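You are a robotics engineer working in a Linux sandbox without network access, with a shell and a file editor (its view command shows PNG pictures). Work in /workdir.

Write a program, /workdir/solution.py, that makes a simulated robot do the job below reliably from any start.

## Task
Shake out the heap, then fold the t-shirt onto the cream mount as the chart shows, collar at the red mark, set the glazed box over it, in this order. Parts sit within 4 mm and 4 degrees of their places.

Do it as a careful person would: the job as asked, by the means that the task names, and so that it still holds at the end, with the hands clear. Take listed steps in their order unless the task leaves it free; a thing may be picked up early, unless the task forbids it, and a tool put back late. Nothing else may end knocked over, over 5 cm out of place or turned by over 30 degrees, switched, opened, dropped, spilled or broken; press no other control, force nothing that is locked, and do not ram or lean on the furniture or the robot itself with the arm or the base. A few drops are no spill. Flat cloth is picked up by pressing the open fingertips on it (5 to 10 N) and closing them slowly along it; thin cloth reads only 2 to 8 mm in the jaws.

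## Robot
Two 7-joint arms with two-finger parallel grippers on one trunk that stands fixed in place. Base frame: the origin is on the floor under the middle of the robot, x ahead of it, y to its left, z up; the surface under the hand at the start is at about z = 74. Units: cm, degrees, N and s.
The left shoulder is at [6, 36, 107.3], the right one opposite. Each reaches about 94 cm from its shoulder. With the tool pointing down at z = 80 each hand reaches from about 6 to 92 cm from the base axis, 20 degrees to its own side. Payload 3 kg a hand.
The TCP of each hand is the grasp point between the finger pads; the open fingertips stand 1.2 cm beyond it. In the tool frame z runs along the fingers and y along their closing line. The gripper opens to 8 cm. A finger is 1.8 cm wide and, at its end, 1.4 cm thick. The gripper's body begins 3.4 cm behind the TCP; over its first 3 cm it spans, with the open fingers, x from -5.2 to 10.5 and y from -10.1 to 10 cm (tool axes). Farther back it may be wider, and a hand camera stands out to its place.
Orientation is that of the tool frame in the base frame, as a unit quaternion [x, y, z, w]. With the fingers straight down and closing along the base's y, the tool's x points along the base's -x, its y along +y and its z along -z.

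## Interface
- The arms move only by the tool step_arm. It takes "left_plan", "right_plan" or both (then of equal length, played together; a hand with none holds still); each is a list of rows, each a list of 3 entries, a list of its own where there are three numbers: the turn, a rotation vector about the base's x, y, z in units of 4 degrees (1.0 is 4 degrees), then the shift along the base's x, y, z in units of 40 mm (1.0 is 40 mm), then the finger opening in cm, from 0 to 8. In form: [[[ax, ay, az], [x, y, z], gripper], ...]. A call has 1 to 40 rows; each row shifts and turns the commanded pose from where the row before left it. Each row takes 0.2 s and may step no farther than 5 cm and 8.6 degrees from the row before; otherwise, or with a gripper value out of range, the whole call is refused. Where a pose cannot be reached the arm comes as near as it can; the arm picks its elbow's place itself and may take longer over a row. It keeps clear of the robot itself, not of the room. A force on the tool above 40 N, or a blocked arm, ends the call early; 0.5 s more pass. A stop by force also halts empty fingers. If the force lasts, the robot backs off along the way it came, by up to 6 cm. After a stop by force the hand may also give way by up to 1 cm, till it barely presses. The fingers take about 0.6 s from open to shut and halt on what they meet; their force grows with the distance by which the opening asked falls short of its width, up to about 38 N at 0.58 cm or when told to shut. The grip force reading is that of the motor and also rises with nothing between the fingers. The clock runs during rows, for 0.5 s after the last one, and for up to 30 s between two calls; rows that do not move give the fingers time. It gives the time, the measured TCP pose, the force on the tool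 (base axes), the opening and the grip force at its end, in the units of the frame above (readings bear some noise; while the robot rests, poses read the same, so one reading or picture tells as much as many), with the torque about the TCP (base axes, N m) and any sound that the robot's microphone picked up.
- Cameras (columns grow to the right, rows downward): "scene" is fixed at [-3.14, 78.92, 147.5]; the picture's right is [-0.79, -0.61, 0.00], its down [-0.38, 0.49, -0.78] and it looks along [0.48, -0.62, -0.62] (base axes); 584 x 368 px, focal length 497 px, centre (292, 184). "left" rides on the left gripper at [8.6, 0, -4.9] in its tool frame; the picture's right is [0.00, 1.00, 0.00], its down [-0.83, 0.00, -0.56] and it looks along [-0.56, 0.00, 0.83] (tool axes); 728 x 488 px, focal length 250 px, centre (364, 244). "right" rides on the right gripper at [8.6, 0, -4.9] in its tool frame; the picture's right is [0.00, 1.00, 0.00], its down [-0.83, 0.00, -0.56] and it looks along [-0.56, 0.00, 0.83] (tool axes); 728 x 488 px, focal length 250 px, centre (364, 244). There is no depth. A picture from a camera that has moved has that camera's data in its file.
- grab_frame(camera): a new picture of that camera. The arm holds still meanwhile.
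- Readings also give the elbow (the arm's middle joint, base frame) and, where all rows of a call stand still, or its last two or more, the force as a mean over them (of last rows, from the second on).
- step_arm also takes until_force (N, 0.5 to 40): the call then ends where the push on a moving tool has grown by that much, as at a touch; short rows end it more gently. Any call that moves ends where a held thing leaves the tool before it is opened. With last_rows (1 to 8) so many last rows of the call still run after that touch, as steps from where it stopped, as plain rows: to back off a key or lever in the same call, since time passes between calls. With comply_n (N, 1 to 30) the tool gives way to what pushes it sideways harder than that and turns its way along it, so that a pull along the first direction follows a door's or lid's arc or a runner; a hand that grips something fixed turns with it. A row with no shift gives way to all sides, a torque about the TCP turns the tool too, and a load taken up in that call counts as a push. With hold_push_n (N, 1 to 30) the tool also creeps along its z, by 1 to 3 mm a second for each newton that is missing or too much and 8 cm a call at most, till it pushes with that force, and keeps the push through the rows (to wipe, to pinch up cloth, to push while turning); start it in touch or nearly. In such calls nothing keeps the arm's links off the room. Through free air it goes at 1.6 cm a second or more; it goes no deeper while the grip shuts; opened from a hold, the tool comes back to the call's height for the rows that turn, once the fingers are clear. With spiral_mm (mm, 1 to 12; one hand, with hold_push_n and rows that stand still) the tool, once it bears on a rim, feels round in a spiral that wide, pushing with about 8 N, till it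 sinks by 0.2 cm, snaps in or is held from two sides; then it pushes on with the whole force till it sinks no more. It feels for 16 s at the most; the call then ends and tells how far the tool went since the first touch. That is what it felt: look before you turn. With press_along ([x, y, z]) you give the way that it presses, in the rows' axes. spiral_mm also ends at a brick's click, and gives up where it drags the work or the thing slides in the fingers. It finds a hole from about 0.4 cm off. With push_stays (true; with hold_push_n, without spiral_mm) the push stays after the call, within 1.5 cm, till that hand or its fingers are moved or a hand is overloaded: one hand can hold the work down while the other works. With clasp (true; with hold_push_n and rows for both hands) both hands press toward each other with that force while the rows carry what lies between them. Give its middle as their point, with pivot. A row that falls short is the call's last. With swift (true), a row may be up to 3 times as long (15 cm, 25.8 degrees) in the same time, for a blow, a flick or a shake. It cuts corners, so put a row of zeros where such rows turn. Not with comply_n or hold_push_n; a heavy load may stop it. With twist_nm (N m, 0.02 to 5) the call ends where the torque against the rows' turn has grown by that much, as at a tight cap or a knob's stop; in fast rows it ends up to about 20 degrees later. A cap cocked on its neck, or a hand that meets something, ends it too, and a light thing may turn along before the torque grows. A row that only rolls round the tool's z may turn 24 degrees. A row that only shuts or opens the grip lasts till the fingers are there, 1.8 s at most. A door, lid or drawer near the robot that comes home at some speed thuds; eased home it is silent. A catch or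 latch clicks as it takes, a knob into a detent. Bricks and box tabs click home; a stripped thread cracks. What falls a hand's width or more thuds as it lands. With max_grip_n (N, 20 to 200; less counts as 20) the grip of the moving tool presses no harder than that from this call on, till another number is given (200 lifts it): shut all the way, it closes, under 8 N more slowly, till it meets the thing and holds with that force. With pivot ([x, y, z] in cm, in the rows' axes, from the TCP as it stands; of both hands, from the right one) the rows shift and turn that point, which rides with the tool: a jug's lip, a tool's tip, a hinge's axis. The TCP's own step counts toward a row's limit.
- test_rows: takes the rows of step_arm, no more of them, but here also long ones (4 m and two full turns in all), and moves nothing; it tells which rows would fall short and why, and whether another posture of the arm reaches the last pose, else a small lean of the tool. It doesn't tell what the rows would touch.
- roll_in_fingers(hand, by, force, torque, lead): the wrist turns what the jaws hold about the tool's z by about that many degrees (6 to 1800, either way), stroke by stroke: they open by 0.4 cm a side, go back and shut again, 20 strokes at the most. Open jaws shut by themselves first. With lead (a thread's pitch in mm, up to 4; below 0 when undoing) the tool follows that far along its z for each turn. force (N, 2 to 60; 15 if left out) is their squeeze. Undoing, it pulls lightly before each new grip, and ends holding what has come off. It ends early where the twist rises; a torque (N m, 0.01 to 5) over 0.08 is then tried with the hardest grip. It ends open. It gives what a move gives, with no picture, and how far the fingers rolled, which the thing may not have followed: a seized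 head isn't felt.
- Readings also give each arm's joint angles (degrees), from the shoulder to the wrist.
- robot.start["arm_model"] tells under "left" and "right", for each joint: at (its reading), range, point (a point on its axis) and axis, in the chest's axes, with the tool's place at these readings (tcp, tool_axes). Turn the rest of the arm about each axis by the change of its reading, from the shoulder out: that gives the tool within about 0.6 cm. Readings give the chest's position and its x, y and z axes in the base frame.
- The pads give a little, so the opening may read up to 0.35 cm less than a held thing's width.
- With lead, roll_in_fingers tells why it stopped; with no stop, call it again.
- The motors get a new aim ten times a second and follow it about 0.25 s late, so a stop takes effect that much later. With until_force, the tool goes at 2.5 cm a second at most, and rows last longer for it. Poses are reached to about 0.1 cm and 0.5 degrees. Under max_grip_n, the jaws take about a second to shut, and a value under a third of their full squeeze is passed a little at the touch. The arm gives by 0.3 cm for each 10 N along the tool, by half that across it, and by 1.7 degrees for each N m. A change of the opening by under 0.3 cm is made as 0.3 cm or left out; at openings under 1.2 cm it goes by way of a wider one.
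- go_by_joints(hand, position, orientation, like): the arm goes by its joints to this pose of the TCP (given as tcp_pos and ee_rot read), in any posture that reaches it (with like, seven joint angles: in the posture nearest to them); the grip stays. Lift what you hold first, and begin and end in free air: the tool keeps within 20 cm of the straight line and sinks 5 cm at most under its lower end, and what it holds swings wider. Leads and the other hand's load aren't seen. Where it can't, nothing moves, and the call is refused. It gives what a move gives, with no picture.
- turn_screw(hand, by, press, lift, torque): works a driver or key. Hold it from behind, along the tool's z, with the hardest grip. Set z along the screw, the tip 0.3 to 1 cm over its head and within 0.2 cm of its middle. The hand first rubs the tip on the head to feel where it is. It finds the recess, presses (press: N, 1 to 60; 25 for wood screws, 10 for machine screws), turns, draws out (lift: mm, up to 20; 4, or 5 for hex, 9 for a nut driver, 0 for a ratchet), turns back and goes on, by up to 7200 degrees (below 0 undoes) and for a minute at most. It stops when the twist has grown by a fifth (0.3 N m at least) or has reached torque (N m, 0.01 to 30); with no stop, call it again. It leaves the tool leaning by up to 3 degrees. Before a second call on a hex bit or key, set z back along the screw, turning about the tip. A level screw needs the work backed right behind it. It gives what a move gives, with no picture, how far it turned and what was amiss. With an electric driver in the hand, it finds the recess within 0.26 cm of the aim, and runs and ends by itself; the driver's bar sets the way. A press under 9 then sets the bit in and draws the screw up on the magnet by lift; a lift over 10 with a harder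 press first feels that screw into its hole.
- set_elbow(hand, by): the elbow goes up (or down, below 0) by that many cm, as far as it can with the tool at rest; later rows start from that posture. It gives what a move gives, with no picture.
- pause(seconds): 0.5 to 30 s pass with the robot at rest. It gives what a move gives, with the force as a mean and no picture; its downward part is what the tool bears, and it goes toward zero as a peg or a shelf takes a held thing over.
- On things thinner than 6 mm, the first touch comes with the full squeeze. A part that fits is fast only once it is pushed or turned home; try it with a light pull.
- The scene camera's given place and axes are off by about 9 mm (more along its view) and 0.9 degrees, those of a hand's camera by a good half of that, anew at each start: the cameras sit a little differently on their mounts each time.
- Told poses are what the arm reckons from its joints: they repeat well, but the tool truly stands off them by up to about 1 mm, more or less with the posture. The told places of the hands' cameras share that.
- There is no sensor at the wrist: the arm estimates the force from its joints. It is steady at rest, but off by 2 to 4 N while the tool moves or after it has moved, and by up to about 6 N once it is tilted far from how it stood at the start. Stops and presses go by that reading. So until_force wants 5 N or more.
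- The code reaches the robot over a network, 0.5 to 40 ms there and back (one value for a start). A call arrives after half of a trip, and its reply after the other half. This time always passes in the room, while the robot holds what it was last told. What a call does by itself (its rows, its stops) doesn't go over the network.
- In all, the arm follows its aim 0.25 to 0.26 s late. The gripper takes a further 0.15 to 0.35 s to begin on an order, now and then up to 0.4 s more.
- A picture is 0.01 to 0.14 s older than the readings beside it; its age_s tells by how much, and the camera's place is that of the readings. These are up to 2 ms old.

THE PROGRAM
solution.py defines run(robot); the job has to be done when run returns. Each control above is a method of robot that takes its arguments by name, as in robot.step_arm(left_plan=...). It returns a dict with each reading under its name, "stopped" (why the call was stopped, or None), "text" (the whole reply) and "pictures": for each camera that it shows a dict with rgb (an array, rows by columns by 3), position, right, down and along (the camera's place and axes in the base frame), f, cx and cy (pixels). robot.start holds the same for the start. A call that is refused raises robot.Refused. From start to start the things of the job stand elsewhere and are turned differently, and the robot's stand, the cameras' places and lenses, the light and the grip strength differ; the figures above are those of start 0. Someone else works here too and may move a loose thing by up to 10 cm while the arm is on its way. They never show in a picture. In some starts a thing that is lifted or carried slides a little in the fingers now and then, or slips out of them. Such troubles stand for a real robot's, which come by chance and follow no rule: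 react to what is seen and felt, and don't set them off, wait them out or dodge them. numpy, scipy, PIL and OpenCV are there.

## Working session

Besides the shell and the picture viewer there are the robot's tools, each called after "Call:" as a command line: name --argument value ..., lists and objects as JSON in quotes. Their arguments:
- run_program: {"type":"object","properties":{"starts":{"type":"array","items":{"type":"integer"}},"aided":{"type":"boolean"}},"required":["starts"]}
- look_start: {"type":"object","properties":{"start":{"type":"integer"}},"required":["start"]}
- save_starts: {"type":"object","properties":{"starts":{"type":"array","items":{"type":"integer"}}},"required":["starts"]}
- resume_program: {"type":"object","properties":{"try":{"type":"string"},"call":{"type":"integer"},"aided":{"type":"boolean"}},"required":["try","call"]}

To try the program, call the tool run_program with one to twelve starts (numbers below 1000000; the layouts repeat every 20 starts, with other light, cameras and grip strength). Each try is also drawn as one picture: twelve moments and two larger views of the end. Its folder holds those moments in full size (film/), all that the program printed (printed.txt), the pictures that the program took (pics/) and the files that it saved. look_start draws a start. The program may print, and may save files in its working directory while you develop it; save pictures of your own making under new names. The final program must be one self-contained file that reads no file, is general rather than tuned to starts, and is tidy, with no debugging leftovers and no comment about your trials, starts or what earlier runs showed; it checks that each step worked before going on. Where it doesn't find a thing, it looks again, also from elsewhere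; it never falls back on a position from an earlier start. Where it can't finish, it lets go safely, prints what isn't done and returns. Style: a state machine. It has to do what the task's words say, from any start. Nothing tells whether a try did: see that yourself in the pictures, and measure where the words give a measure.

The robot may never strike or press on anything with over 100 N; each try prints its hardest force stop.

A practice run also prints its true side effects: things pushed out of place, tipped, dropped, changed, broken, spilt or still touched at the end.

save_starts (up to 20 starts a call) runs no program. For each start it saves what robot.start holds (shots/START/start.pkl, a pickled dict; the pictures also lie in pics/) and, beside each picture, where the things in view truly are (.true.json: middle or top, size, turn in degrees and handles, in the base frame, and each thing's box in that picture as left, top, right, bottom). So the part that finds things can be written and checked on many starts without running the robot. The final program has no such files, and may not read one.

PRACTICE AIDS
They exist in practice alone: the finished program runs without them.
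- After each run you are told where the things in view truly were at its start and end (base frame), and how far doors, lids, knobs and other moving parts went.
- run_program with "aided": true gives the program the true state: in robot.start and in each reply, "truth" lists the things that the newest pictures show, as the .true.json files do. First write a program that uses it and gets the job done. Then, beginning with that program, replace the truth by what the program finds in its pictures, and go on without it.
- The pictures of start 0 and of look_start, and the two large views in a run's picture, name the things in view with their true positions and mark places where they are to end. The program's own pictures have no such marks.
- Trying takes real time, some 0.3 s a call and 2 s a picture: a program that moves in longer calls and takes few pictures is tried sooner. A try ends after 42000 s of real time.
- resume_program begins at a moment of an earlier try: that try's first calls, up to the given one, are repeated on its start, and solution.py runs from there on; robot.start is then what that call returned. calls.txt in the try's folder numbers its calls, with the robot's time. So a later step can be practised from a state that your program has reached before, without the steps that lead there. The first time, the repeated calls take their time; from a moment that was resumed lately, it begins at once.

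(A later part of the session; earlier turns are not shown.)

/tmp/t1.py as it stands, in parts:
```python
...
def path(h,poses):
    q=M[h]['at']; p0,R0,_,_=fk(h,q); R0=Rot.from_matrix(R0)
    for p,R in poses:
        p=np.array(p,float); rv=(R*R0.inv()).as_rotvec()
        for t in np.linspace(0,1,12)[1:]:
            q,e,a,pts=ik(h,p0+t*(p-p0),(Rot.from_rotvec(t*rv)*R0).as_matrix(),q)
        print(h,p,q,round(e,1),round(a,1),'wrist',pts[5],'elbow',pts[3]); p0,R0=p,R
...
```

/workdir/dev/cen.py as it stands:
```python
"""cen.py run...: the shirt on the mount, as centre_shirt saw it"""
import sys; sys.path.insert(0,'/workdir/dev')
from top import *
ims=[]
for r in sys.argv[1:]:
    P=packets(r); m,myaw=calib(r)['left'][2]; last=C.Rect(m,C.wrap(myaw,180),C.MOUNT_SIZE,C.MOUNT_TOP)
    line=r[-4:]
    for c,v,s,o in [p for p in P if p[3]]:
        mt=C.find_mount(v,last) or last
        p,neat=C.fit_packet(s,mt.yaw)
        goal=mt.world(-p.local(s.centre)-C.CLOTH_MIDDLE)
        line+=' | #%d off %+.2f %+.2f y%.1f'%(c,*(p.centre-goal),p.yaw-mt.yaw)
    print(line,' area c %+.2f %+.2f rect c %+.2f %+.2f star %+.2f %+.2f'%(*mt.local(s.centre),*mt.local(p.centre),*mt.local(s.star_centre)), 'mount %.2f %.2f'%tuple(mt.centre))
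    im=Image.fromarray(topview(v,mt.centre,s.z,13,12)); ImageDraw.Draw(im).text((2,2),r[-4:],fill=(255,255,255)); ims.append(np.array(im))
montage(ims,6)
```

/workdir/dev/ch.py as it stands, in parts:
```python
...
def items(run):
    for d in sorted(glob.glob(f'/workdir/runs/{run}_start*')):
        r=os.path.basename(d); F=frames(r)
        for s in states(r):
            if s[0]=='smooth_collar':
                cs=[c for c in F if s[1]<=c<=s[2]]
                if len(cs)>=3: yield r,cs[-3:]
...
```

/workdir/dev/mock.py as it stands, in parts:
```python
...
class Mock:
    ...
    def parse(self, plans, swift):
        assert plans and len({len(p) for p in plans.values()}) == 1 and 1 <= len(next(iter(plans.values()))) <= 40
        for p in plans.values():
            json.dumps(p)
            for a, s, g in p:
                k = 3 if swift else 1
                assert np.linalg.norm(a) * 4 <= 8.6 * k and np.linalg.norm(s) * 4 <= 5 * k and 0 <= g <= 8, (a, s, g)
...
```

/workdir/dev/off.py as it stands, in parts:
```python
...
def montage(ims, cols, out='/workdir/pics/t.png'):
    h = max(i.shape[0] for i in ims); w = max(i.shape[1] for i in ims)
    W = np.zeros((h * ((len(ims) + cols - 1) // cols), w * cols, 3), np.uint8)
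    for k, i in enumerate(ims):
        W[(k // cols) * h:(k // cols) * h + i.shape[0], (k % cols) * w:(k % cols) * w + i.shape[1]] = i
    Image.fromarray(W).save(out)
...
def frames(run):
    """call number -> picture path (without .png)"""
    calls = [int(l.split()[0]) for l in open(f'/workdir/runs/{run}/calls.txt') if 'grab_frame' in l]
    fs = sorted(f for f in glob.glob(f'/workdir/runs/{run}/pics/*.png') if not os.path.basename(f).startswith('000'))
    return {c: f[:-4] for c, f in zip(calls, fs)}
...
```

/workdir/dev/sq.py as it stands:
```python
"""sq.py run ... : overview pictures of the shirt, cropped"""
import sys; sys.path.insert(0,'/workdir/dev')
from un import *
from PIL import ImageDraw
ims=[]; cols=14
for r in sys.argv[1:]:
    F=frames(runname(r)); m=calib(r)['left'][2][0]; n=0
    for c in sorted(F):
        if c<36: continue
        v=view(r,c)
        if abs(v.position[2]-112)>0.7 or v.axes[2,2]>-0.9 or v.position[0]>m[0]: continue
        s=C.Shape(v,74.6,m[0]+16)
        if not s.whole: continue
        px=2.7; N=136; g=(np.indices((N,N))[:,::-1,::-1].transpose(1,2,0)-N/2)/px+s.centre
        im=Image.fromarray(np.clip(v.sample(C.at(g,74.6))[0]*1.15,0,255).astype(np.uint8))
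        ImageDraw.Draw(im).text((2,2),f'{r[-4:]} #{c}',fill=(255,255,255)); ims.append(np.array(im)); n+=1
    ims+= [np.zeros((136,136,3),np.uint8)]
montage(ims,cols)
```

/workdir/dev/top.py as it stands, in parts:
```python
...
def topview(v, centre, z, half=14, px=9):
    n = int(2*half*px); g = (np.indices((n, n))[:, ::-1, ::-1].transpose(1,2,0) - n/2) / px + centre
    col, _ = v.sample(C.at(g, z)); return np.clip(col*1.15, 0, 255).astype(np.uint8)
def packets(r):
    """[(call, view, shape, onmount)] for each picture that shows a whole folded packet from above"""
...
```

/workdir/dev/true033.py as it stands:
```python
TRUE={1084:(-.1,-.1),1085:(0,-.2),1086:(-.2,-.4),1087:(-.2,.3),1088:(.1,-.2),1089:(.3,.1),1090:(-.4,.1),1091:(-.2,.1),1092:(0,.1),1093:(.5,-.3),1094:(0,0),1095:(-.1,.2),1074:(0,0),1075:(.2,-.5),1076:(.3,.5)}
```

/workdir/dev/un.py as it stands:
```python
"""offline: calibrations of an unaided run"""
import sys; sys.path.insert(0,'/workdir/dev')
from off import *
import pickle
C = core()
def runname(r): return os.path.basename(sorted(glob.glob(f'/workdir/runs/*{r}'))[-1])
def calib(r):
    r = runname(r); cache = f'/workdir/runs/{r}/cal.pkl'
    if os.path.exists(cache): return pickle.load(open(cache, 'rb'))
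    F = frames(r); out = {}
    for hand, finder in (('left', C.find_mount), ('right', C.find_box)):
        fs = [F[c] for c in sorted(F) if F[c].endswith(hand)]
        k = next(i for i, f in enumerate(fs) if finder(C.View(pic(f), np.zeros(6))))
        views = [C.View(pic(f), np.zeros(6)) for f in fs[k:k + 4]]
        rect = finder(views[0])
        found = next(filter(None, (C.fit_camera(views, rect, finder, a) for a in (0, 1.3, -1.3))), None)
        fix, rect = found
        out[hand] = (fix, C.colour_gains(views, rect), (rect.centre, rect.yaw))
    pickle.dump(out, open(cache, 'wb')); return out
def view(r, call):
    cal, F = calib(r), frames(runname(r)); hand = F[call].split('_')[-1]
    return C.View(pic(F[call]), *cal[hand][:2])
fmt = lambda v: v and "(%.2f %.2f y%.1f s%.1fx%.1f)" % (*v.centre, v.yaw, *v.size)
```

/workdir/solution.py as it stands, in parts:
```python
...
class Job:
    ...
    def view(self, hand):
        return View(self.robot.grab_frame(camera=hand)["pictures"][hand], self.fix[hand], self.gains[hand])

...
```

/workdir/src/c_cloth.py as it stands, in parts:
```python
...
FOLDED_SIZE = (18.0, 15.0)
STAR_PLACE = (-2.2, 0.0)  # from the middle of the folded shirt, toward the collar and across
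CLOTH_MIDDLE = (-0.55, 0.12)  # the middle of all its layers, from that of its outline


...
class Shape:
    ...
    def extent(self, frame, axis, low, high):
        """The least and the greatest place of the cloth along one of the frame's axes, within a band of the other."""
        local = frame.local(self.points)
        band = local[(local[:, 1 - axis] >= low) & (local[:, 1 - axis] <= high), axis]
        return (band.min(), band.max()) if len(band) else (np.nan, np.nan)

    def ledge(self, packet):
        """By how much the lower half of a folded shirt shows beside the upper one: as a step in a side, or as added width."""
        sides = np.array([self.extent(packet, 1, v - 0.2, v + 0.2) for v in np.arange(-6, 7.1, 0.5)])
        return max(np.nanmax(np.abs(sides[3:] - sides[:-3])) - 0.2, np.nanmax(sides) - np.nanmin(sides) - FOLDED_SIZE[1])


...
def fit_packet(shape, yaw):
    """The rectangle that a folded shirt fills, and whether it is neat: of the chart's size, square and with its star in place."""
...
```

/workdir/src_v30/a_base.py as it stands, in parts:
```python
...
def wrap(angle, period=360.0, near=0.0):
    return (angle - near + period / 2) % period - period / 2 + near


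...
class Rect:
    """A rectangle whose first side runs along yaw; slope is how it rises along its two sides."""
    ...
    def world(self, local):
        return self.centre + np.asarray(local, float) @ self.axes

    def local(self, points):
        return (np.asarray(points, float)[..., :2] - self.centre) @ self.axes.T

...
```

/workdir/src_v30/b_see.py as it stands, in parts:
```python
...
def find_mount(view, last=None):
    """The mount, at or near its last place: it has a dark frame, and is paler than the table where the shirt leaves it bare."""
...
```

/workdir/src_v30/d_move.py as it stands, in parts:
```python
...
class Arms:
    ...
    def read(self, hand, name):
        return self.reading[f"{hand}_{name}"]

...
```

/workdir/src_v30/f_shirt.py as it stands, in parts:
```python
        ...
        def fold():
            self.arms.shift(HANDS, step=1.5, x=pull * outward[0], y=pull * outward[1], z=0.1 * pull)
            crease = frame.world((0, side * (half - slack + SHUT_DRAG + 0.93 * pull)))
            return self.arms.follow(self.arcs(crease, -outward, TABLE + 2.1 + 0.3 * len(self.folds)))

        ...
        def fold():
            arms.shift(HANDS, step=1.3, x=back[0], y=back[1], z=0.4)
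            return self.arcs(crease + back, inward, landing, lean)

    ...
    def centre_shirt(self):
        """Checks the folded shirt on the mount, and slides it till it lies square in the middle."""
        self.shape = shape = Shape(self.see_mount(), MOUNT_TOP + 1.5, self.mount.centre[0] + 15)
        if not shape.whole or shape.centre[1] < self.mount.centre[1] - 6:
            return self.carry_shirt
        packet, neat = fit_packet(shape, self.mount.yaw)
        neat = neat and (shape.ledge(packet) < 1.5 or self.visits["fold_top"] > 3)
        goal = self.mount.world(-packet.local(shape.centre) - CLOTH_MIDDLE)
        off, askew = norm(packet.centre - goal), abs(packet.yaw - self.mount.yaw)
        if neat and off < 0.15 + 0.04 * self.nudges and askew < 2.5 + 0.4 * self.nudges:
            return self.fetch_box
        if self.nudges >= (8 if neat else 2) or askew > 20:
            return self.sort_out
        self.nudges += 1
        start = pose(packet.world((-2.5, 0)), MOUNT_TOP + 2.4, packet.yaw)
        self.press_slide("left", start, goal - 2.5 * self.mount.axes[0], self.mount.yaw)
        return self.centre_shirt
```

View /workdir/pics/t.png

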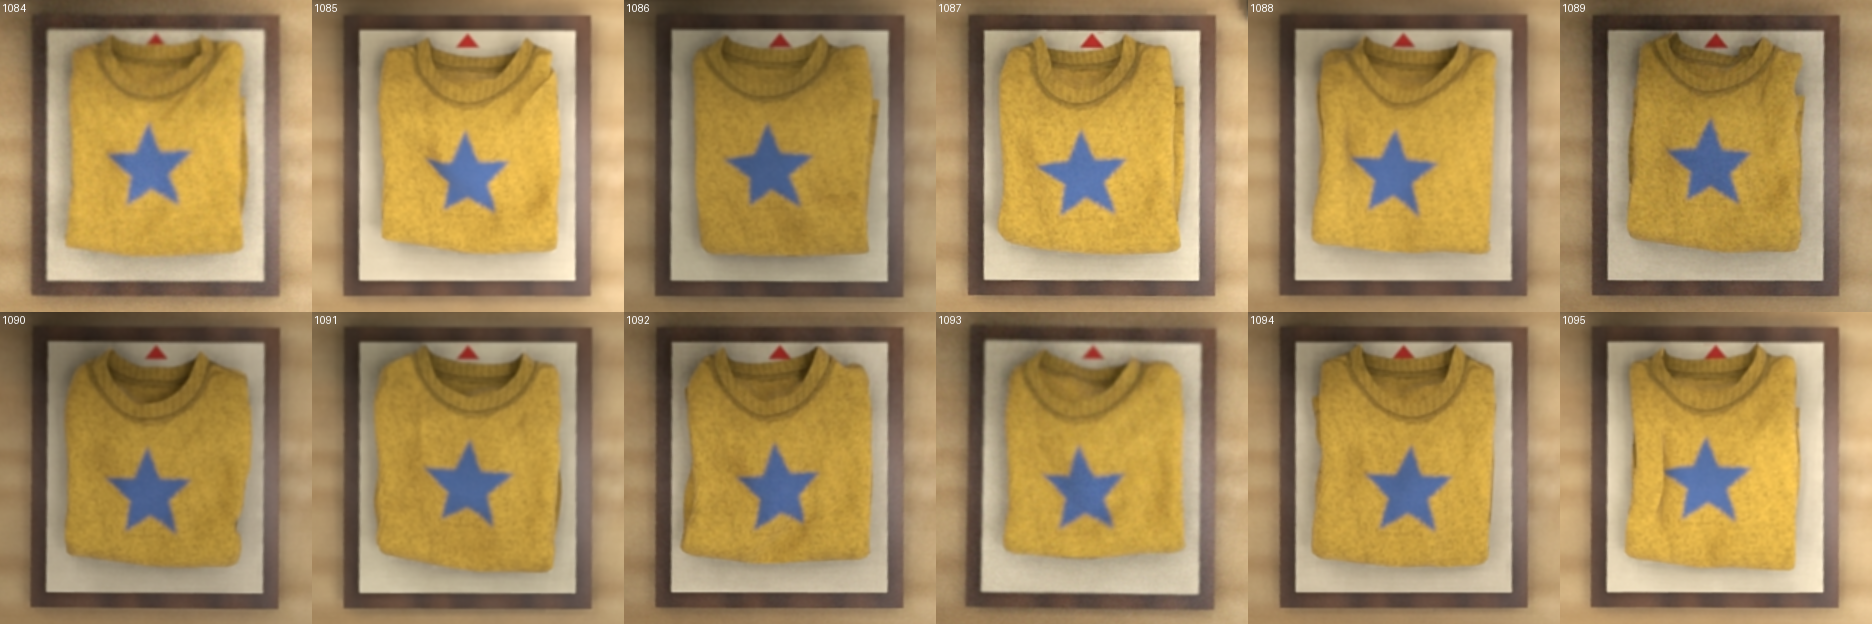

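```bash
cd /workdir/dev; cat > reg2.py <<'E'
import sys; sys.path.insert(0,'/workdir/dev')
from top import *
from true033 import TRUE
import collections
def feats(s,p,true):
    L=p.local(s.points); mid=lambda lo,hi: np.mean(s.extent(p,1,lo,hi))
    return dict(true=true,area=p.local(s.centre),star=p.local(s.star_centre),size=p.size,A=s.area,lo=np.percentile(L,2,axis=0),hi=np.percentile(L,98,axis=0),mids=[mid(-7,-4),mid(-2,2),mid(3,6)])
try: U=pickle.load(open('reg2.pkl','rb'))
except Exception: U={}
for r,t in TRUE.items():
    if r in U: continue
    P=packets(str(r)); m,myaw=calib(str(r))['left'][2]; last=C.Rect(m,C.wrap(myaw,180),C.MOUNT_SIZE,C.MOUNT_TOP)
    c,v,s,o=[p for p in P if p[3]][-1]; mt=C.find_mount(v,last); p,_=C.fit_packet(s,mt.yaw)
    U[r]=feats(s,p,p.local(mt.centre+t))
pickle.dump(U,open('reg2.pkl','wb'))
G=collections.defaultdict(list)
for d in pickle.load(open('reg.pkl','rb')): G[d['r'][-4:],d['fold']].append(d)
D=[{n:np.mean([d[n] for d in g],axis=0) for n in ('true','area','star','size','A','lo','hi','mids')} for g in G.values()]+list(U.values())
A=lambda n: np.array([d[n] for d in D]); t,a,s,sz,lo,hi,mi=map(A,('true','area','star','size','lo','hi','mids'))
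def loo(y,cols):
    X=np.column_stack([np.ones(len(y))]+cols); b=np.linalg.lstsq(X,y,rcond=None)[0]; H=X@np.linalg.pinv(X); e=(y-X@b)/(1-np.diag(H))
    return 'coef %s loo %.3f max %.2f'%(b.round(2),np.sqrt(np.mean(e**2)),np.abs(e).max())
print(len(D))
y=t[:,0]-a[:,0]
for n,c in dict(none=[],crease=[-sz[:,0]/2-a[:,0]],lo=[lo[:,0]-a[:,0]],L=[sz[:,0]],star=[s[:,0]-a[:,0]],both=[lo[:,0]-a[:,0],s[:,0]-a[:,0]],w=[lo[:,0]-a[:,0],sz[:,1]],A=[A('A')],rect=[a[:,0]],lorect=[lo[:,0]-a[:,0],a[:,0]]).items(): print('x',n,loo(y,c))
y=t[:,1]-a[:,1]
for n,c in dict(none=[],star=[s[:,1]-a[:,1]],w=[sz[:,1]],rect=[a[:,1]],m0=[mi[:,0]-a[:,1]],m1=[mi[:,1]-a[:,1]],m2=[mi[:,2]-a[:,1]],ws=[sz[:,1],s[:,1]-a[:,1]]).items(): print('y',n,loo(y,c))
E
python3 reg2.py
```

```text
28
x none coef [-0.55] loo 0.173 max 0.41
x crease coef [3.43 0.48] loo 0.138 max 0.32
x lo coef [3.47 0.5 ] loo 0.139 max 0.32
x L coef [ 4.12 -0.27] loo 0.128 max 0.33
x star coef [-0.68 -0.06] loo 0.181 max 0.40
x both coef [5.12 0.67 0.13] loo 0.140 max 0.33
x w coef [3.27 0.5  0.01] loo 0.147 max 0.32
x A coef [ 0.57 -0.  ] loo 0.179 max 0.39
x rect coef [-0.55  0.01] loo 0.179 max 0.41
x lorect coef [4.1  0.57 0.4 ] loo 0.137 max 0.34
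y none coef [0.12] loo 0.169 max 0.40
y star coef [ 0.16 -0.1 ] loo 0.168 max 0.41
y w coef [ 1.2  -0.07] loo 0.172 max 0.39
y rect coef [ 0.12 -0.27] loo 0.184 max 0.49
y m0 coef [0.1  0.27] loo 0.176 max 0.40
y m1 coef [0.13 0.65] loo 0.163 max 0.36
y m2 coef [ 0.14 -0.39] loo 0.169 max 0.38
y ws coef [ 1.2  -0.07 -0.09] loo 0.173 max 0.40
```

```bash
cd /workdir; python3 - <<'E'
def sub(f,a,b):
    s=open(f).read(); assert s.count(a)==1,(f,a); open(f,'w').write(s.replace(a,b))
sub('src/c_cloth.py',"CLOTH_MIDDLE = (-0.55, 0.12)  # the middle of all its layers, from that of its outline\n","")
sub('src/c_cloth.py','''    def ledge(self, packet):''','''    def layers_middle(self, packet):
        """The middle of all layers of a folded shirt, in the packet's axes: the longer it is, the more that lies toward its fold."""
        return packet.local(self.centre) + [0.27 * (FOLDED_SIZE[0] - packet.size[0]) - 0.74, 0.12]

    def ledge(self, packet):''')
sub('src/f_shirt.py',"self.mount.world(-packet.local(shape.centre) - CLOTH_MIDDLE)","self.mount.world(-shape.layers_middle(packet))")
E
cd dev; sed -i 's/goal=mt.world(.*/goal=mt.world(-s.layers_middle(p))/' cen.py
python3 - <<'E'
import sys; sys.path.insert(0,'/workdir/dev')
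from top import *
for r in ('1095','1088'):
  m,myaw=calib(r)['left'][2]
  for c,v,s,o in packets(r):
    p,neat=C.fit_packet(s,0); ol=p.local(s.outline)
    print(r,c,'on' if o else '  ',neat,'size',np.round(p.size,1),np.ptp(ol,axis=0).round(1),'out %.1f fill %.2f'%((np.abs(ol)-np.array(p.size)/2).max(),s.area/np.prod(p.size)),'star',(p.local(s.star_centre)-C.STAR_PLACE).round(1),'ledge %.2f'%s.ledge(p))
E
python3 sq.py 033_start1095 033_start1088
```

```text
1095 142    True size [16.8 16. ] [17.2 16.3] out 0.2 fill 0.96 star [-0.2 -0.4] ledge 2.38
1095 145    True size [16.8 16. ] [17.1 16.3] out 0.2 fill 0.95 star [-0.1 -0.3] ledge 2.17
1095 151    True size [16.8 16. ] [17.1 16.4] out 0.2 fill 0.96 star [-0.1 -0.3] ledge 2.16
1095 166    True size [16.9 15.3] [17.5 15.9] out 0.4 fill 0.96 star [-0.1  0.5] ledge 1.71
1095 178 on True size [16.7 16.1] [17.5 16.4] out 0.6 fill 0.95 star [-0.3  0.9] ledge 2.05
1095 183 on True size [16.9 16.2] [17.9 16.6] out 0.7 fill 0.93 star [-0.3  0.4] ledge 1.69
1095 188 on True size [16.9 16.3] [17.8 16.7] out 0.7 fill 0.93 star [-0.3  0.4] ledge 1.87
1095 190    False size [17.6 17. ] [18.6 17.4] out 0.7 fill 0.93 star [-0.3  0.5] ledge 2.40
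1095 356    True size [17.8 16. ] [18.5 16.4] out 0.5 fill 0.94 star [0.3 0. ] ledge 2.38
1095 359    True size [17.8 15.9] [18.3 16.3] out 0.3 fill 0.94 star [0.3 0.1] ledge 2.37
1095 365    True size [17.8 16. ] [18.4 16.3] out 0.5 fill 0.94 star [0.3 0.1] ledge 2.48
1095 377 on True size [17.7 15.2] [18.4 16. ] out 0.6 fill 0.96 star [0.  0.4] ledge 1.72
1095 382 on True size [17.7 15.8] [18.5 16.1] out 0.4 fill 0.95 star [-0.1  0. ] ledge 1.79
1095 387 on True size [17.6 15.8] [18.5 16.3] out 0.5 fill 0.95 star [-0.1 -0.1] ledge 1.98
1095 389    True size [18.2 16.5] [19.1 16.9] out 0.6 fill 0.95 star [ 0.1 -0.1] ledge 2.18
1095 549    True size [17.7 14.1] [18.4 14.5] out 0.4 fill 0.98 star [0.5 0.1] ledge 0.67
1095 552    True size [17.6 14.1] [18.2 14.6] out 0.4 fill 0.98 star [0.5 0.1] ledge 0.69
1095 558    True size [17.5 14.1] [18.2 14.5] out 0.4 fill 0.99 star [0.6 0.1] ledge 0.69
1095 570 on True size [17.5 13.6] [18.3 14.3] out 0.5 fill 0.99 star [0.4 0.8] ledge 0.27
1095 575 on True size [17.6 13.6] [18.2 14. ] out 0.4 fill 0.99 star [0.3 0.6] ledge 0.22
1095 585 on True size [17.5 13.6] [18.2 14.1] out 0.4 fill 1.00 star [0.3 0.7] ledge 0.24
1088 195    True size [16.4 14.5] [17.4 15.6] out 0.8 fill 0.96 star [-0.8  0.4] ledge 1.83
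1088 198    False size [14.2 15.2] [14.8 15.7] out 0.4 fill 0.97 star [1.  0.4] ledge 0.72
1088 205    False size [14.  15.6] [14.6 15.8] out 0.4 fill 0.96 star [1.6 0.4] ledge 1.00
1088 212    False size [14.1 15.3] [14.4 16.2] out 0.7 fill 0.99 star [2.4 0.3] ledge 1.20
1088 218    False size [14.1 15.3] [14.5 16.2] out 0.7 fill 1.00 star [2.4 0.3] ledge 1.18
1088 343    True size [16.8 14.6] [17.4 14.6] out 0.4 fill 0.98 star [0.  0.4] ledge 1.40
1088 346    True size [16.8 14.4] [17.2 14.8] out 0.5 fill 0.99 star [0.1 0.4] ledge 1.20
1088 352    True size [16.8 14.4] [17.2 14.8] out 0.5 fill 0.99 star [0.1 0.4] ledge 1.20
1088 365 on True size [16.7 14.2] [17.5 14.8] out 0.6 fill 1.01 star [0.  0.9] ledge 0.17
1088 375 on True size [16.7 14.3] [17.3 14.7] out 0.4 fill 1.00 star [0.  0.9] ledge 0.16
```

View /workdir/pics/t.png

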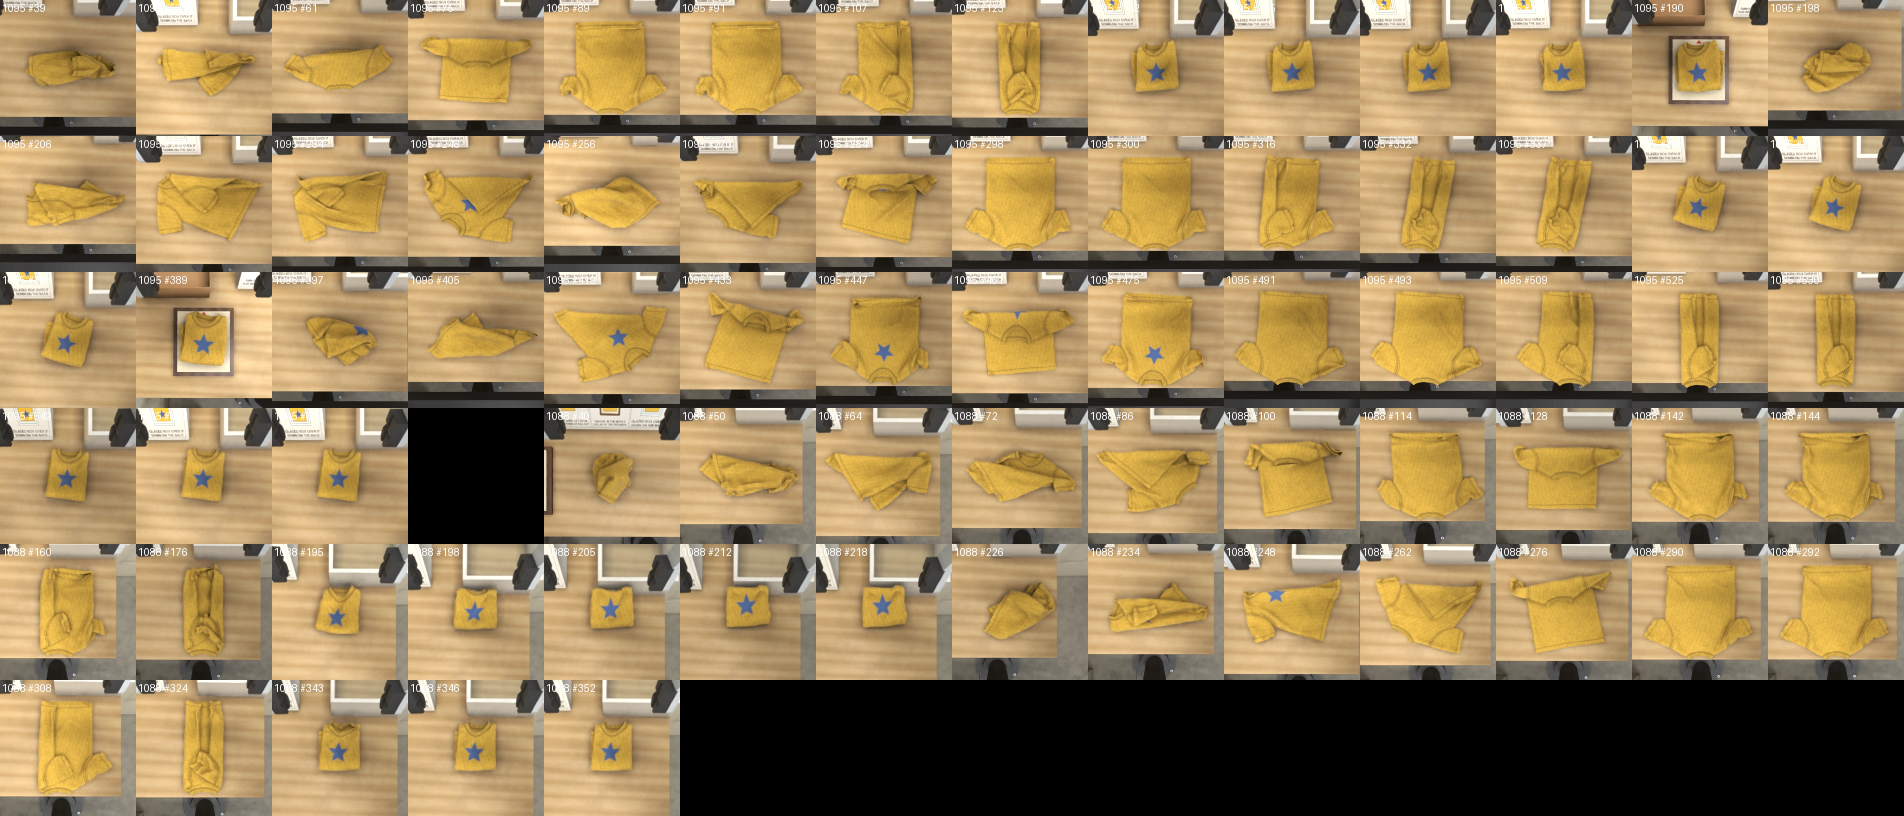

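```bash
cd /workdir; cat src/*.py > solution.py; python3 -c "import ast;ast.parse(open('solution.py').read())"; awk 'length>140' solution.py | wc -l; cp -r src src_v31; diff <(cat src_v30/*.py) solution.py; (cd dev; python3 cen.py 1090 1093 | cut -c1-140)
```

```text
0
329d328
< CLOTH_MIDDLE = (-0.55, 0.12)  # the middle of all its layers, from that of its outline
422a422,425
>     def layers_middle(self, packet):
>         """The middle of all layers of a folded shirt, in the packet's axes: the longer it is, the more that lies toward its fold."""
>         return packet.local(self.centre) + [0.27 * (FOLDED_SIZE[0] - packet.size[0]) - 0.74, 0.12]
> 
1218c1221
<         goal = self.mount.world(-packet.local(shape.centre) - CLOTH_MIDDLE)
---
>         goal = self.mount.world(-shape.layers_middle(packet))
1090 | #172 off -0.31 -0.40 y-3.3 | #177 off -0.04 -0.01 y-2.4 | #187 off -0.03 -0.01 y-2.3  area c +0.44 -0.12 rect c +0.59 -0.18 star -2.2
1093 | #170 off -0.41 -0.51 y-3.8 | #175 off +0.47 -0.10 y0.7 | #192 off +0.48 -0.10 y0.7  area c +0.66 -0.21 rect c +0.82 -0.28 star -2.05 
```

Call:
run_program --starts '[1096,1097,1098,1099,1100,1101,1102,1103,1104,1105,1106,1107]'

```text
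start 1096: the program ran to its end; ended at 386 s after 178 calls; force stops 0; side effects: none; picture: runs/034_start1096/film.png
truly, at the start (base frame, cm): baby t-shirt middle [44.9, 36.0, 77.2], its own corners (two of the hem, then the upper outer ends) [[49.8, 39.2, 74.2], [45.7, 38.4, 74.2], [36.9, 41.4, 74.5], [48.1, 27.3, 74.1]], the middle of its top edge [36.6, 31.4, 75.0], 24% lying open; glazed box middle [47.3, 9.8, 77.5], turned 95.0 degrees; cream mount middle [44.0, 68.5, 75.0], turned -90.0 degrees; box frame back middle [44.0, 68.5, 74.4], turned -90.0 degrees; folding chart middle [73.1, 35.3, 87.3], turned -89.0 degrees
truly, at the end (base frame, cm): baby t-shirt middle [43.7, 68.6, 76.9], its own corners (two of the hem, then the upper outer ends) [[49.2, 69.8, 76.8], [49.4, 68.1, 76.6], [42.5, 67.6, 76.5], [45.1, 72.7, 76.8]], the middle of its top edge [53.1, 68.7, 75.7], 26% lying open; glazed box middle [43.9, 68.7, 78.4], turned 90.0 degrees; cream mount middle [44.0, 68.5, 75.0], turned -90.0 degrees; box frame back middle [44.0, 68.5, 74.4], turned -90.0 degrees; card tray middle [71.5, 72.6, 76.7], turned 97.0 degrees; folding chart middle [73.1, 35.3, 87.3], turned -89.0 degrees
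Done: the folded shirt lies on the mount, under the box.

start 1097: the program ran to its end; ended at 663 s after 286 calls; force stops 0; side effects: none; picture: runs/034_start1097/film.png
truly, at the start (base frame, cm): baby t-shirt middle [45.1, 25.0, 77.1], its own corners (two of the hem, then the upper outer ends) [[48.2, 27.3, 74.1], [50.0, 20.3, 74.1], [48.9, 18.9, 74.1], [38.6, 29.9, 74.1]], the middle of its top edge [44.7, 20.8, 77.8], 21% lying open; glazed box middle [40.1, 1.4, 77.5], turned -17.0 degrees; folding chart middle [69.1, 21.1, 87.3], turned -91.0 degrees; cream mount middle [44.0, 58.5, 75.0], turned -90.0 degrees; box frame back middle [44.0, 58.5, 74.4], turned -90.0 degrees
truly, at the end (base frame, cm): baby t-shirt middle [44.1, 58.7, 76.8], its own corners (two of the hem, then the upper outer ends) [[50.1, 60.3, 76.7], [50.0, 55.7, 76.5], [47.2, 62.2, 77.0], [47.9, 58.2, 76.0]], the middle of its top edge [53.0, 58.6, 75.7], 26% lying open; glazed box middle [44.0, 58.7, 78.4], turned -90.0 degrees; cream mount middle [44.1, 58.6, 75.0], turned -90.0 degrees; box frame back middle [44.1, 58.6, 74.4], turned -90.0 degrees; card tray middle [73.0, 61.9, 76.7], turned 86.0 degrees; folding chart middle [69.1, 21.1, 87.3], turned -91.0 degrees
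Done: the folded shirt lies on the mount, under the box.

start 1098: the program ran to its end; ended at 479 s after 219 calls; force stops 0; side effects: none; picture: runs/034_start1098/film.png
truly, at the start (base frame, cm): baby t-shirt middle [50.1, 29.0, 77.2], its own corners (two of the hem, then the upper outer ends) [[45.2, 25.8, 74.2], [49.3, 26.6, 74.2], [58.1, 23.6, 74.5], [46.9, 37.7, 74.1]], the middle of its top edge [58.4, 33.6, 75.0], 24% lying open; glazed box middle [49.0, -3.8, 77.5], turned 32.0 degrees; cream mount middle [49.0, 63.5, 75.0], turned -90.0 degrees; box frame back middle [49.0, 63.5, 74.4], turned -90.0 degrees; folding chart middle [76.6, 31.1, 87.3], turned -89.0 degrees
truly, at the end (base frame, cm): baby t-shirt middle [49.1, 63.4, 76.8], its own corners (two of the hem, then the upper outer ends) [[54.7, 66.6, 76.3], [54.5, 62.0, 76.7], [52.2, 65.8, 76.3], [49.6, 62.3, 77.2]], the middle of its top edge [58.3, 63.9, 75.7], 27% lying open; glazed box middle [49.1, 63.4, 78.4], turned -90.0 degrees; cream mount middle [49.2, 63.6, 75.0], turned -90.0 degrees; box frame back middle [49.2, 63.6, 74.4], turned -90.0 degrees; card tray middle [76.3, 68.6, 76.7], turned 88.0 degrees; folding chart middle [76.6, 31.1, 87.3], turned -89.0 degrees
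Done: the folded shirt lies on the mount, under the box.

start 1099: the program ran to its end; ended at 588 s after 269 calls; force stops 0; side effects: none; picture: runs/034_start1099/film.png
truly, at the start (base frame, cm): baby t-shirt middle [50.0, 25.0, 77.1], its own corners (two of the hem, then the upper outer ends) [[46.8, 22.7, 74.1], [45.0, 29.7, 74.1], [46.1, 31.1, 74.1], [56.4, 20.1, 74.1]], the middle of its top edge [50.3, 29.2, 77.8], 21% lying open; glazed box middle [48.9, -5.0, 77.5], turned -125.0 degrees; cream mount middle [49.0, 58.5, 75.0], turned -90.0 degrees; box frame back middle [49.0, 58.5, 74.4], turned -90.0 degrees; folding chart middle [77.4, 26.0, 87.3], turned -88.0 degrees
truly, at the end (base frame, cm): baby t-shirt middle [49.1, 58.4, 76.6], its own corners (two of the hem, then the upper outer ends) [[54.4, 62.2, 76.4], [54.3, 56.7, 76.1], [52.6, 61.8, 76.4], [51.6, 53.4, 77.1]], the middle of its top edge [58.8, 59.5, 75.7], 28% lying open; glazed box middle [49.0, 58.6, 78.4], turned 90.0 degrees; cream mount middle [49.1, 58.5, 75.0], turned -90.0 degrees; box frame back middle [49.1, 58.6, 74.4], turned -90.0 degrees; card tray middle [75.1, 64.7, 76.7], turned 95.0 degrees; folding chart middle [77.4, 26.0, 87.3], turned -88.0 degrees
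spread: the cloth is not between the fingers
Done: the folded shirt lies on the mount, under the box.

start 1100: the program ran to its end; ended at 531 s after 251 calls; force stops 0; side effects: none; picture: runs/034_start1100/film.png
truly, at the start (base frame, cm): baby t-shirt middle [44.9, 25.0, 77.1], its own corners (two of the hem, then the upper outer ends) [[41.8, 22.7, 74.1], [40.0, 29.7, 74.1], [41.0, 31.2, 74.1], [51.4, 20.1, 74.1]], the middle of its top edge [45.3, 29.3, 77.8], 21% lying open; glazed box middle [49.3, -11.6, 77.5], turned -11.0 degrees; folding chart middle [68.3, 25.2, 87.3], turned -90.0 degrees; cream mount middle [44.0, 58.5, 75.0], turned -90.0 degrees; box frame back middle [44.0, 58.5, 74.4], turned -90.0 degrees
truly, at the end (base frame, cm): baby t-shirt middle [44.1, 58.5, 76.6], its own corners (two of the hem, then the upper outer ends) [[49.1, 63.5, 76.4], [49.2, 56.6, 76.2], [48.4, 62.0, 76.5], [46.8, 53.5, 77.4]], the middle of its top edge [53.4, 58.4, 75.7], 29% lying open; glazed box middle [43.8, 58.7, 78.4], turned -90.0 degrees; cream mount middle [43.9, 58.6, 75.0], turned -90.0 degrees; box frame back middle [43.9, 58.5, 74.4], turned -90.0 degrees; folding chart middle [68.3, 25.2, 87.3], turned -90.0 degrees; card tray middle [69.6, 70.5, 76.7], turned 88.0 degrees
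park_box: the box is no longer where it was seen
sort_out: stopped in row 2 (left hand): the arm was blocked (arm near the other arm); the commanded pose is now the measured one
Done: the folded shirt lies on the mount, under the box.

start 1101: the program ran to its end; ended at 864 s after 388 calls; force stops 0; side effects: none; picture: runs/034_start1101/film.png
truly, at the start (base frame, cm): baby t-shirt middle [44.9, 26.0, 77.2], its own corners (two of the hem, then the upper outer ends) [[49.8, 29.2, 74.2], [45.7, 28.4, 74.2], [36.9, 31.4, 74.5], [48.1, 17.3, 74.1]], the middle of its top edge [36.6, 21.4, 75.0], 24% lying open; glazed box middle [43.1, -3.3, 77.5], turned -22.0 degrees; cream mount middle [44.0, 58.5, 75.0], turned -90.0 degrees; box frame back middle [44.0, 58.5, 74.4], turned -90.0 degrees; folding chart middle [72.2, 22.2, 87.3], turned -93.0 degrees
truly, at the end (base frame, cm): baby t-shirt middle [44.0, 58.6, 76.9], its own corners (two of the hem, then the upper outer ends) [[50.3, 60.9, 76.4], [49.5, 55.9, 76.7], [46.6, 62.8, 77.6], [42.8, 62.3, 76.6]], the middle of its top edge [52.7, 58.4, 75.7], 26% lying open; glazed box middle [43.9, 58.6, 78.4], turned -90.0 degrees; cream mount middle [43.9, 58.4, 75.0], turned -90.0 degrees; box frame back middle [44.0, 58.4, 74.4], turned -90.0 degrees; card tray middle [71.7, 63.0, 76.7], turned 82.0 degrees; folding chart middle [72.2, 22.2, 87.3], turned -93.0 degrees
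Done: the folded shirt lies on the mount, under the box.

start 1102: the program ran to its end; ended at 384 s after 194 calls; force stops 0; side effects: none; picture: runs/034_start1102/film.png
truly, at the start (base frame, cm): baby t-shirt middle [49.9, 31.0, 77.2], its own corners (two of the hem, then the upper outer ends) [[54.8, 34.2, 74.2], [50.7, 33.4, 74.2], [41.9, 36.4, 74.5], [53.1, 22.3, 74.1]], the middle of its top edge [41.6, 26.4, 75.0], 24% lying open; glazed box middle [42.8, -3.2, 77.5], turned -12.0 degrees; cream mount middle [49.0, 63.5, 75.0], turned -90.0 degrees; box frame back middle [49.0, 63.5, 74.4], turned -90.0 degrees; folding chart middle [73.3, 26.8, 87.3], turned -89.0 degrees
truly, at the end (base frame, cm): baby t-shirt middle [48.9, 63.3, 76.8], its own corners (two of the hem, then the upper outer ends) [[54.2, 65.0, 76.5], [53.5, 62.3, 76.0], [50.1, 63.9, 77.1], [48.2, 65.1, 76.5]], the middle of its top edge [58.1, 63.0, 75.7], 26% lying open; glazed box middle [49.0, 63.6, 78.4], turned -90.0 degrees; cream mount middle [48.9, 63.5, 75.0], turned -90.0 degrees; box frame back middle [49.0, 63.4, 74.4], turned -90.0 degrees; card tray middle [76.8, 66.5, 76.7], turned 89.0 degrees; folding chart middle [73.3, 26.8, 87.3], turned -89.0 degrees
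Done: the folded shirt lies on the mount, under the box.

start 1103: the program ran to its end; ended at 446 s after 198 calls; force stops 0; side effects: none; picture: runs/034_start1103/film.png
truly, at the start (base frame, cm): baby t-shirt middle [45.0, 25.0, 77.1], its own corners (two of the hem, then the upper outer ends) [[41.8, 22.7, 74.1], [40.0, 29.7, 74.1], [41.1, 31.1, 74.1], [51.4, 20.1, 74.1]], the middle of its top edge [45.3, 29.2, 77.8], 21% lying open; glazed box middle [43.7, 0.5, 77.5], turned -110.0 degrees; cream mount middle [44.0, 58.5, 75.0], turned -90.0 degrees; box frame back middle [44.0, 58.5, 74.4], turned -90.0 degrees; folding chart middle [71.1, 21.0, 87.3], turned -91.0 degrees
truly, at the end (base frame, cm): baby t-shirt middle [43.6, 58.5, 76.8], its own corners (two of the hem, then the upper outer ends) [[48.9, 58.1, 76.6], [49.2, 55.5, 76.8], [43.4, 58.8, 76.1], [46.7, 64.4, 76.6]], the middle of its top edge [52.8, 59.2, 75.7], 28% lying open; glazed box middle [43.9, 58.5, 78.4], turned -90.0 degrees; cream mount middle [43.9, 58.5, 75.0], turned -90.0 degrees; box frame back middle [43.9, 58.5, 74.4], turned -90.0 degrees; card tray middle [70.3, 62.4, 76.7], turned 85.0 degrees; folding chart middle [71.1, 21.0, 87.3], turned -91.0 degrees
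Done: the folded shirt lies on the mount, under the box.

start 1104: the program ran to its end; ended at 439 s after 198 calls; force stops 0; side effects: none; picture: runs/034_start1104/film.png
truly, at the start (base frame, cm): baby t-shirt middle [45.0, 25.0, 77.1], its own corners (two of the hem, then the upper outer ends) [[41.8, 22.7, 74.1], [40.0, 29.7, 74.1], [41.1, 31.1, 74.1], [51.4, 20.1, 74.1]], the middle of its top edge [45.3, 29.2, 77.8], 21% lying open; glazed box middle [43.8, -4.2, 77.5], turned 78.0 degrees; cream mount middle [44.0, 58.5, 75.0], turned -90.0 degrees; box frame back middle [44.0, 58.5, 74.4], turned -90.0 degrees; folding chart middle [71.5, 23.9, 87.3], turned -87.0 degrees; card tray middle [70.2, 64.9, 76.7], turned 91.0 degrees
truly, at the end (base frame, cm): baby t-shirt middle [43.6, 58.4, 76.7], its own corners (two of the hem, then the upper outer ends) [[50.1, 61.4, 76.8], [48.8, 57.8, 76.9], [45.6, 55.7, 76.6], [44.6, 61.7, 76.4]], the middle of its top edge [52.9, 58.5, 75.7], 28% lying open; glazed box middle [43.9, 58.4, 78.4], turned 90.0 degrees; cream mount middle [43.9, 58.5, 75.0], turned -90.0 degrees; box frame back middle [44.0, 58.5, 74.4], turned -90.0 degrees; card tray middle [70.2, 64.9, 76.7], turned 91.0 degrees; folding chart middle [71.5, 23.9, 87.3], turned -87.0 degrees
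Done: the folded shirt lies on the mount, under the box.

start 1105: the program ran to its end; ended at 1460 s after 608 calls; force stops 0; side effects: none; picture: runs/034_start1105/film.png
truly, at the start (base frame, cm): baby t-shirt middle [44.9, 26.0, 77.2], its own corners (two of the hem, then the upper outer ends) [[49.8, 29.3, 74.2], [45.7, 28.4, 74.2], [36.9, 31.5, 74.5], [48.1, 17.3, 74.1]], the middle of its top edge [36.6, 21.5, 75.0], 24% lying open; glazed box middle [43.0, -12.3, 77.5], turned 70.0 degrees; cream mount middle [44.0, 58.5, 75.0], turned -90.0 degrees; box frame back middle [44.0, 58.5, 74.4], turned -90.0 degrees; folding chart middle [71.6, 24.3, 87.3], turned -86.0 degrees
truly, at the end (base frame, cm): baby t-shirt middle [44.6, 59.2, 76.7], its own corners (two of the hem, then the upper outer ends) [[50.8, 60.2, 76.2], [48.9, 56.1, 76.2], [47.8, 62.3, 77.7], [48.1, 56.8, 77.0]], the middle of its top edge [53.6, 58.3, 75.8], 29% lying open; glazed box middle [44.5, 59.6, 78.4], turned 89.0 degrees; cream mount middle [44.4, 59.5, 75.0], turned -91.0 degrees; box frame back middle [44.5, 59.5, 74.4], turned -91.0 degrees; card tray middle [70.7, 69.5, 76.7], turned 91.0 degrees; folding chart middle [71.6, 24.3, 87.3], turned -86.0 degrees
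fold_top: stopped in row 9 (right hand): the held thing left the tool; the commanded pose is now the measured one
set_box: stopped in row 32 (left hand): the held thing left the tool; the commanded pose is now the measured one
Done: the folded shirt lies on the mount, under the box.

start 1106: the program ran to its end; ended at 540 s after 269 calls; force stops 0; side effects: none; picture: runs/034_start1106/film.png
truly, at the start (base frame, cm): baby t-shirt middle [45.1, 24.0, 77.2], its own corners (two of the hem, then the upper outer ends) [[40.2, 20.8, 74.2], [44.3, 21.6, 74.2], [53.1, 18.6, 74.5], [41.9, 32.7, 74.1]], the middle of its top edge [53.4, 28.6, 75.0], 24% lying open; glazed box middle [42.6, -6.3, 77.5], turned 58.0 degrees; cream mount middle [44.0, 58.5, 75.0], turned -90.0 degrees; box frame back middle [44.0, 58.5, 74.4], turned -90.0 degrees; folding chart middle [72.5, 24.9, 87.3], turned -90.0 degrees; card tray middle [69.7, 63.6, 76.7], turned 90.0 degrees
truly, at the end (base frame, cm): baby t-shirt middle [44.0, 58.4, 76.7], its own corners (two of the hem, then the upper outer ends) [[49.0, 62.0, 76.4], [48.9, 56.6, 76.7], [48.6, 61.0, 76.9], [47.0, 53.1, 77.0]], the middle of its top edge [53.0, 59.1, 75.7], 29% lying open; glazed box middle [43.9, 58.7, 78.4], turned 90.0 degrees; cream mount middle [43.9, 58.5, 75.0], turned -90.0 degrees; box frame back middle [43.9, 58.5, 74.4], turned -90.0 degrees; card tray middle [69.7, 63.6, 76.7], turned 90.0 degrees; folding chart middle [72.5, 24.9, 87.3], turned -90.0 degrees
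set_box: the box is no longer where it was seen
set_box: stopped in row 8 (left hand): the held thing left the tool; the commanded pose is now the measured one
Done: the folded shirt lies on the mount, under the box.

start 1107: the program ran to its end; ended at 494 s after 246 calls; force stops 0; side effects: none; picture: runs/034_start1107/film.png
truly, at the start (base frame, cm): baby t-shirt middle [44.9, 26.0, 77.2], its own corners (two of the hem, then the upper outer ends) [[49.8, 29.2, 74.2], [45.7, 28.4, 74.2], [36.9, 31.4, 74.5], [48.1, 17.3, 74.1]], the middle of its top edge [36.6, 21.4, 75.0], 24% lying open; glazed box middle [42.6, -12.0, 77.5], turned 176.0 degrees; cream mount middle [44.0, 58.5, 75.0], turned -90.0 degrees; box frame back middle [44.0, 58.5, 74.4], turned -90.0 degrees; folding chart middle [66.0, 23.2, 87.3], turned -90.0 degrees
truly, at the end (base frame, cm): baby t-shirt middle [44.0, 58.8, 76.8], its own corners (two of the hem, then the upper outer ends) [[50.0, 60.8, 76.4], [49.2, 57.6, 76.6], [48.2, 62.9, 77.6], [42.6, 61.9, 76.4]], the middle of its top edge [53.2, 59.5, 75.7], 26% lying open; glazed box middle [44.0, 58.7, 78.4], turned 90.0 degrees; cream mount middle [44.0, 58.6, 75.0], turned -90.0 degrees; box frame back middle [44.0, 58.5, 74.4], turned -90.0 degrees; folding chart middle [66.0, 23.2, 87.3], turned -90.0 degrees; card tray middle [73.1, 64.6, 76.7], turned 88.0 degrees
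park_box: the box is no longer where it was seen
shake_out: stopped in row 9 (left hand): the held thing left the tool; the commanded pose is now the measured one
Done: the folded shirt lies on the mount, under the box.
```

```bash
cd /workdir; cat src/*.py | diff - solution.py && echo same; cd dev; python3 - <<'E'
import sys; sys.path.insert(0,'/workdir/dev')
from top import *
ims=[];fin=[]
for r in map(str,range(1096,1108)):
    m,myaw=calib(r)['left'][2]; last=C.Rect(m,C.wrap(myaw,180),C.MOUNT_SIZE,C.MOUNT_TOP)
    c,v,s,o=[p for p in packets(r) if p[3]][-1]; mt=C.find_mount(v,last); p,neat=C.fit_packet(s,mt.yaw); ol=p.local(s.outline)
    print(r,c,neat,'size',np.round(p.size,1),'overall',np.ptp(ol,axis=0).round(1),'out %.1f'%((np.abs(ol)-np.array(p.size)/2).max()),'ledge %.1f'%s.ledge(p),'yaw %.1f'%(p.yaw-mt.yaw))
    im=Image.fromarray(topview(v,mt.centre,s.z,14,11)); ImageDraw.Draw(im).text((2,2),r,fill=(255,255,255)); ims.append(np.array(im))
    F=frames(runname(r)); v=view(r,sorted(F)[-2])
    im=Image.fromarray(topview(v,mt.centre,s.z,18,8.55)); ImageDraw.Draw(im).text((2,2),r+' end',fill=(255,255,255)); fin.append(np.array(im))
montage(ims[:6]+fin[:6]+ims[6:]+fin[6:],6)
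E
```

```text
same
1096 158 True size [17.1 13.8] overall [18.  14.2] out 0.6 ledge 0.0 yaw 0.3
1097 266 True size [17.2 14.9] overall [17.9 15.3] out 0.6 ledge 1.0 yaw -0.7
1098 199 True size [16.9 14.5] overall [17.7 15. ] out 0.6 ledge 0.3 yaw -3.1
1099 249 True size [17.5 14.5] overall [18.2 14.8] out 0.4 ledge 0.2 yaw 0.3
1100 230 True size [17.2 14.6] overall [18.  15.2] out 0.7 ledge 0.4 yaw -0.0
1101 368 True size [16.7 13.7] overall [17.1 14.7] out 0.5 ledge 0.5 yaw -2.0
1102 174 True size [17.3 13.8] overall [17.9 14.4] out 0.4 ledge 0.9 yaw -2.1
1103 178 True size [16.8 15.6] overall [17.8 16.2] out 0.6 ledge 1.2 yaw 0.1
1104 178 True size [16.7 15.4] overall [17.3 16. ] out 0.5 ledge 1.0 yaw -0.6
1105 587 True size [16.7 15.7] overall [17.5 16.1] out 0.6 ledge 1.1 yaw -1.3
1106 249 True size [17.4 15. ] overall [18.  15.6] out 0.4 ledge 0.6 yaw 0.2
1107 222 True size [17.4 13.3] overall [18.1 13.8] out 0.5 ledge 0.2 yaw -0.9
```

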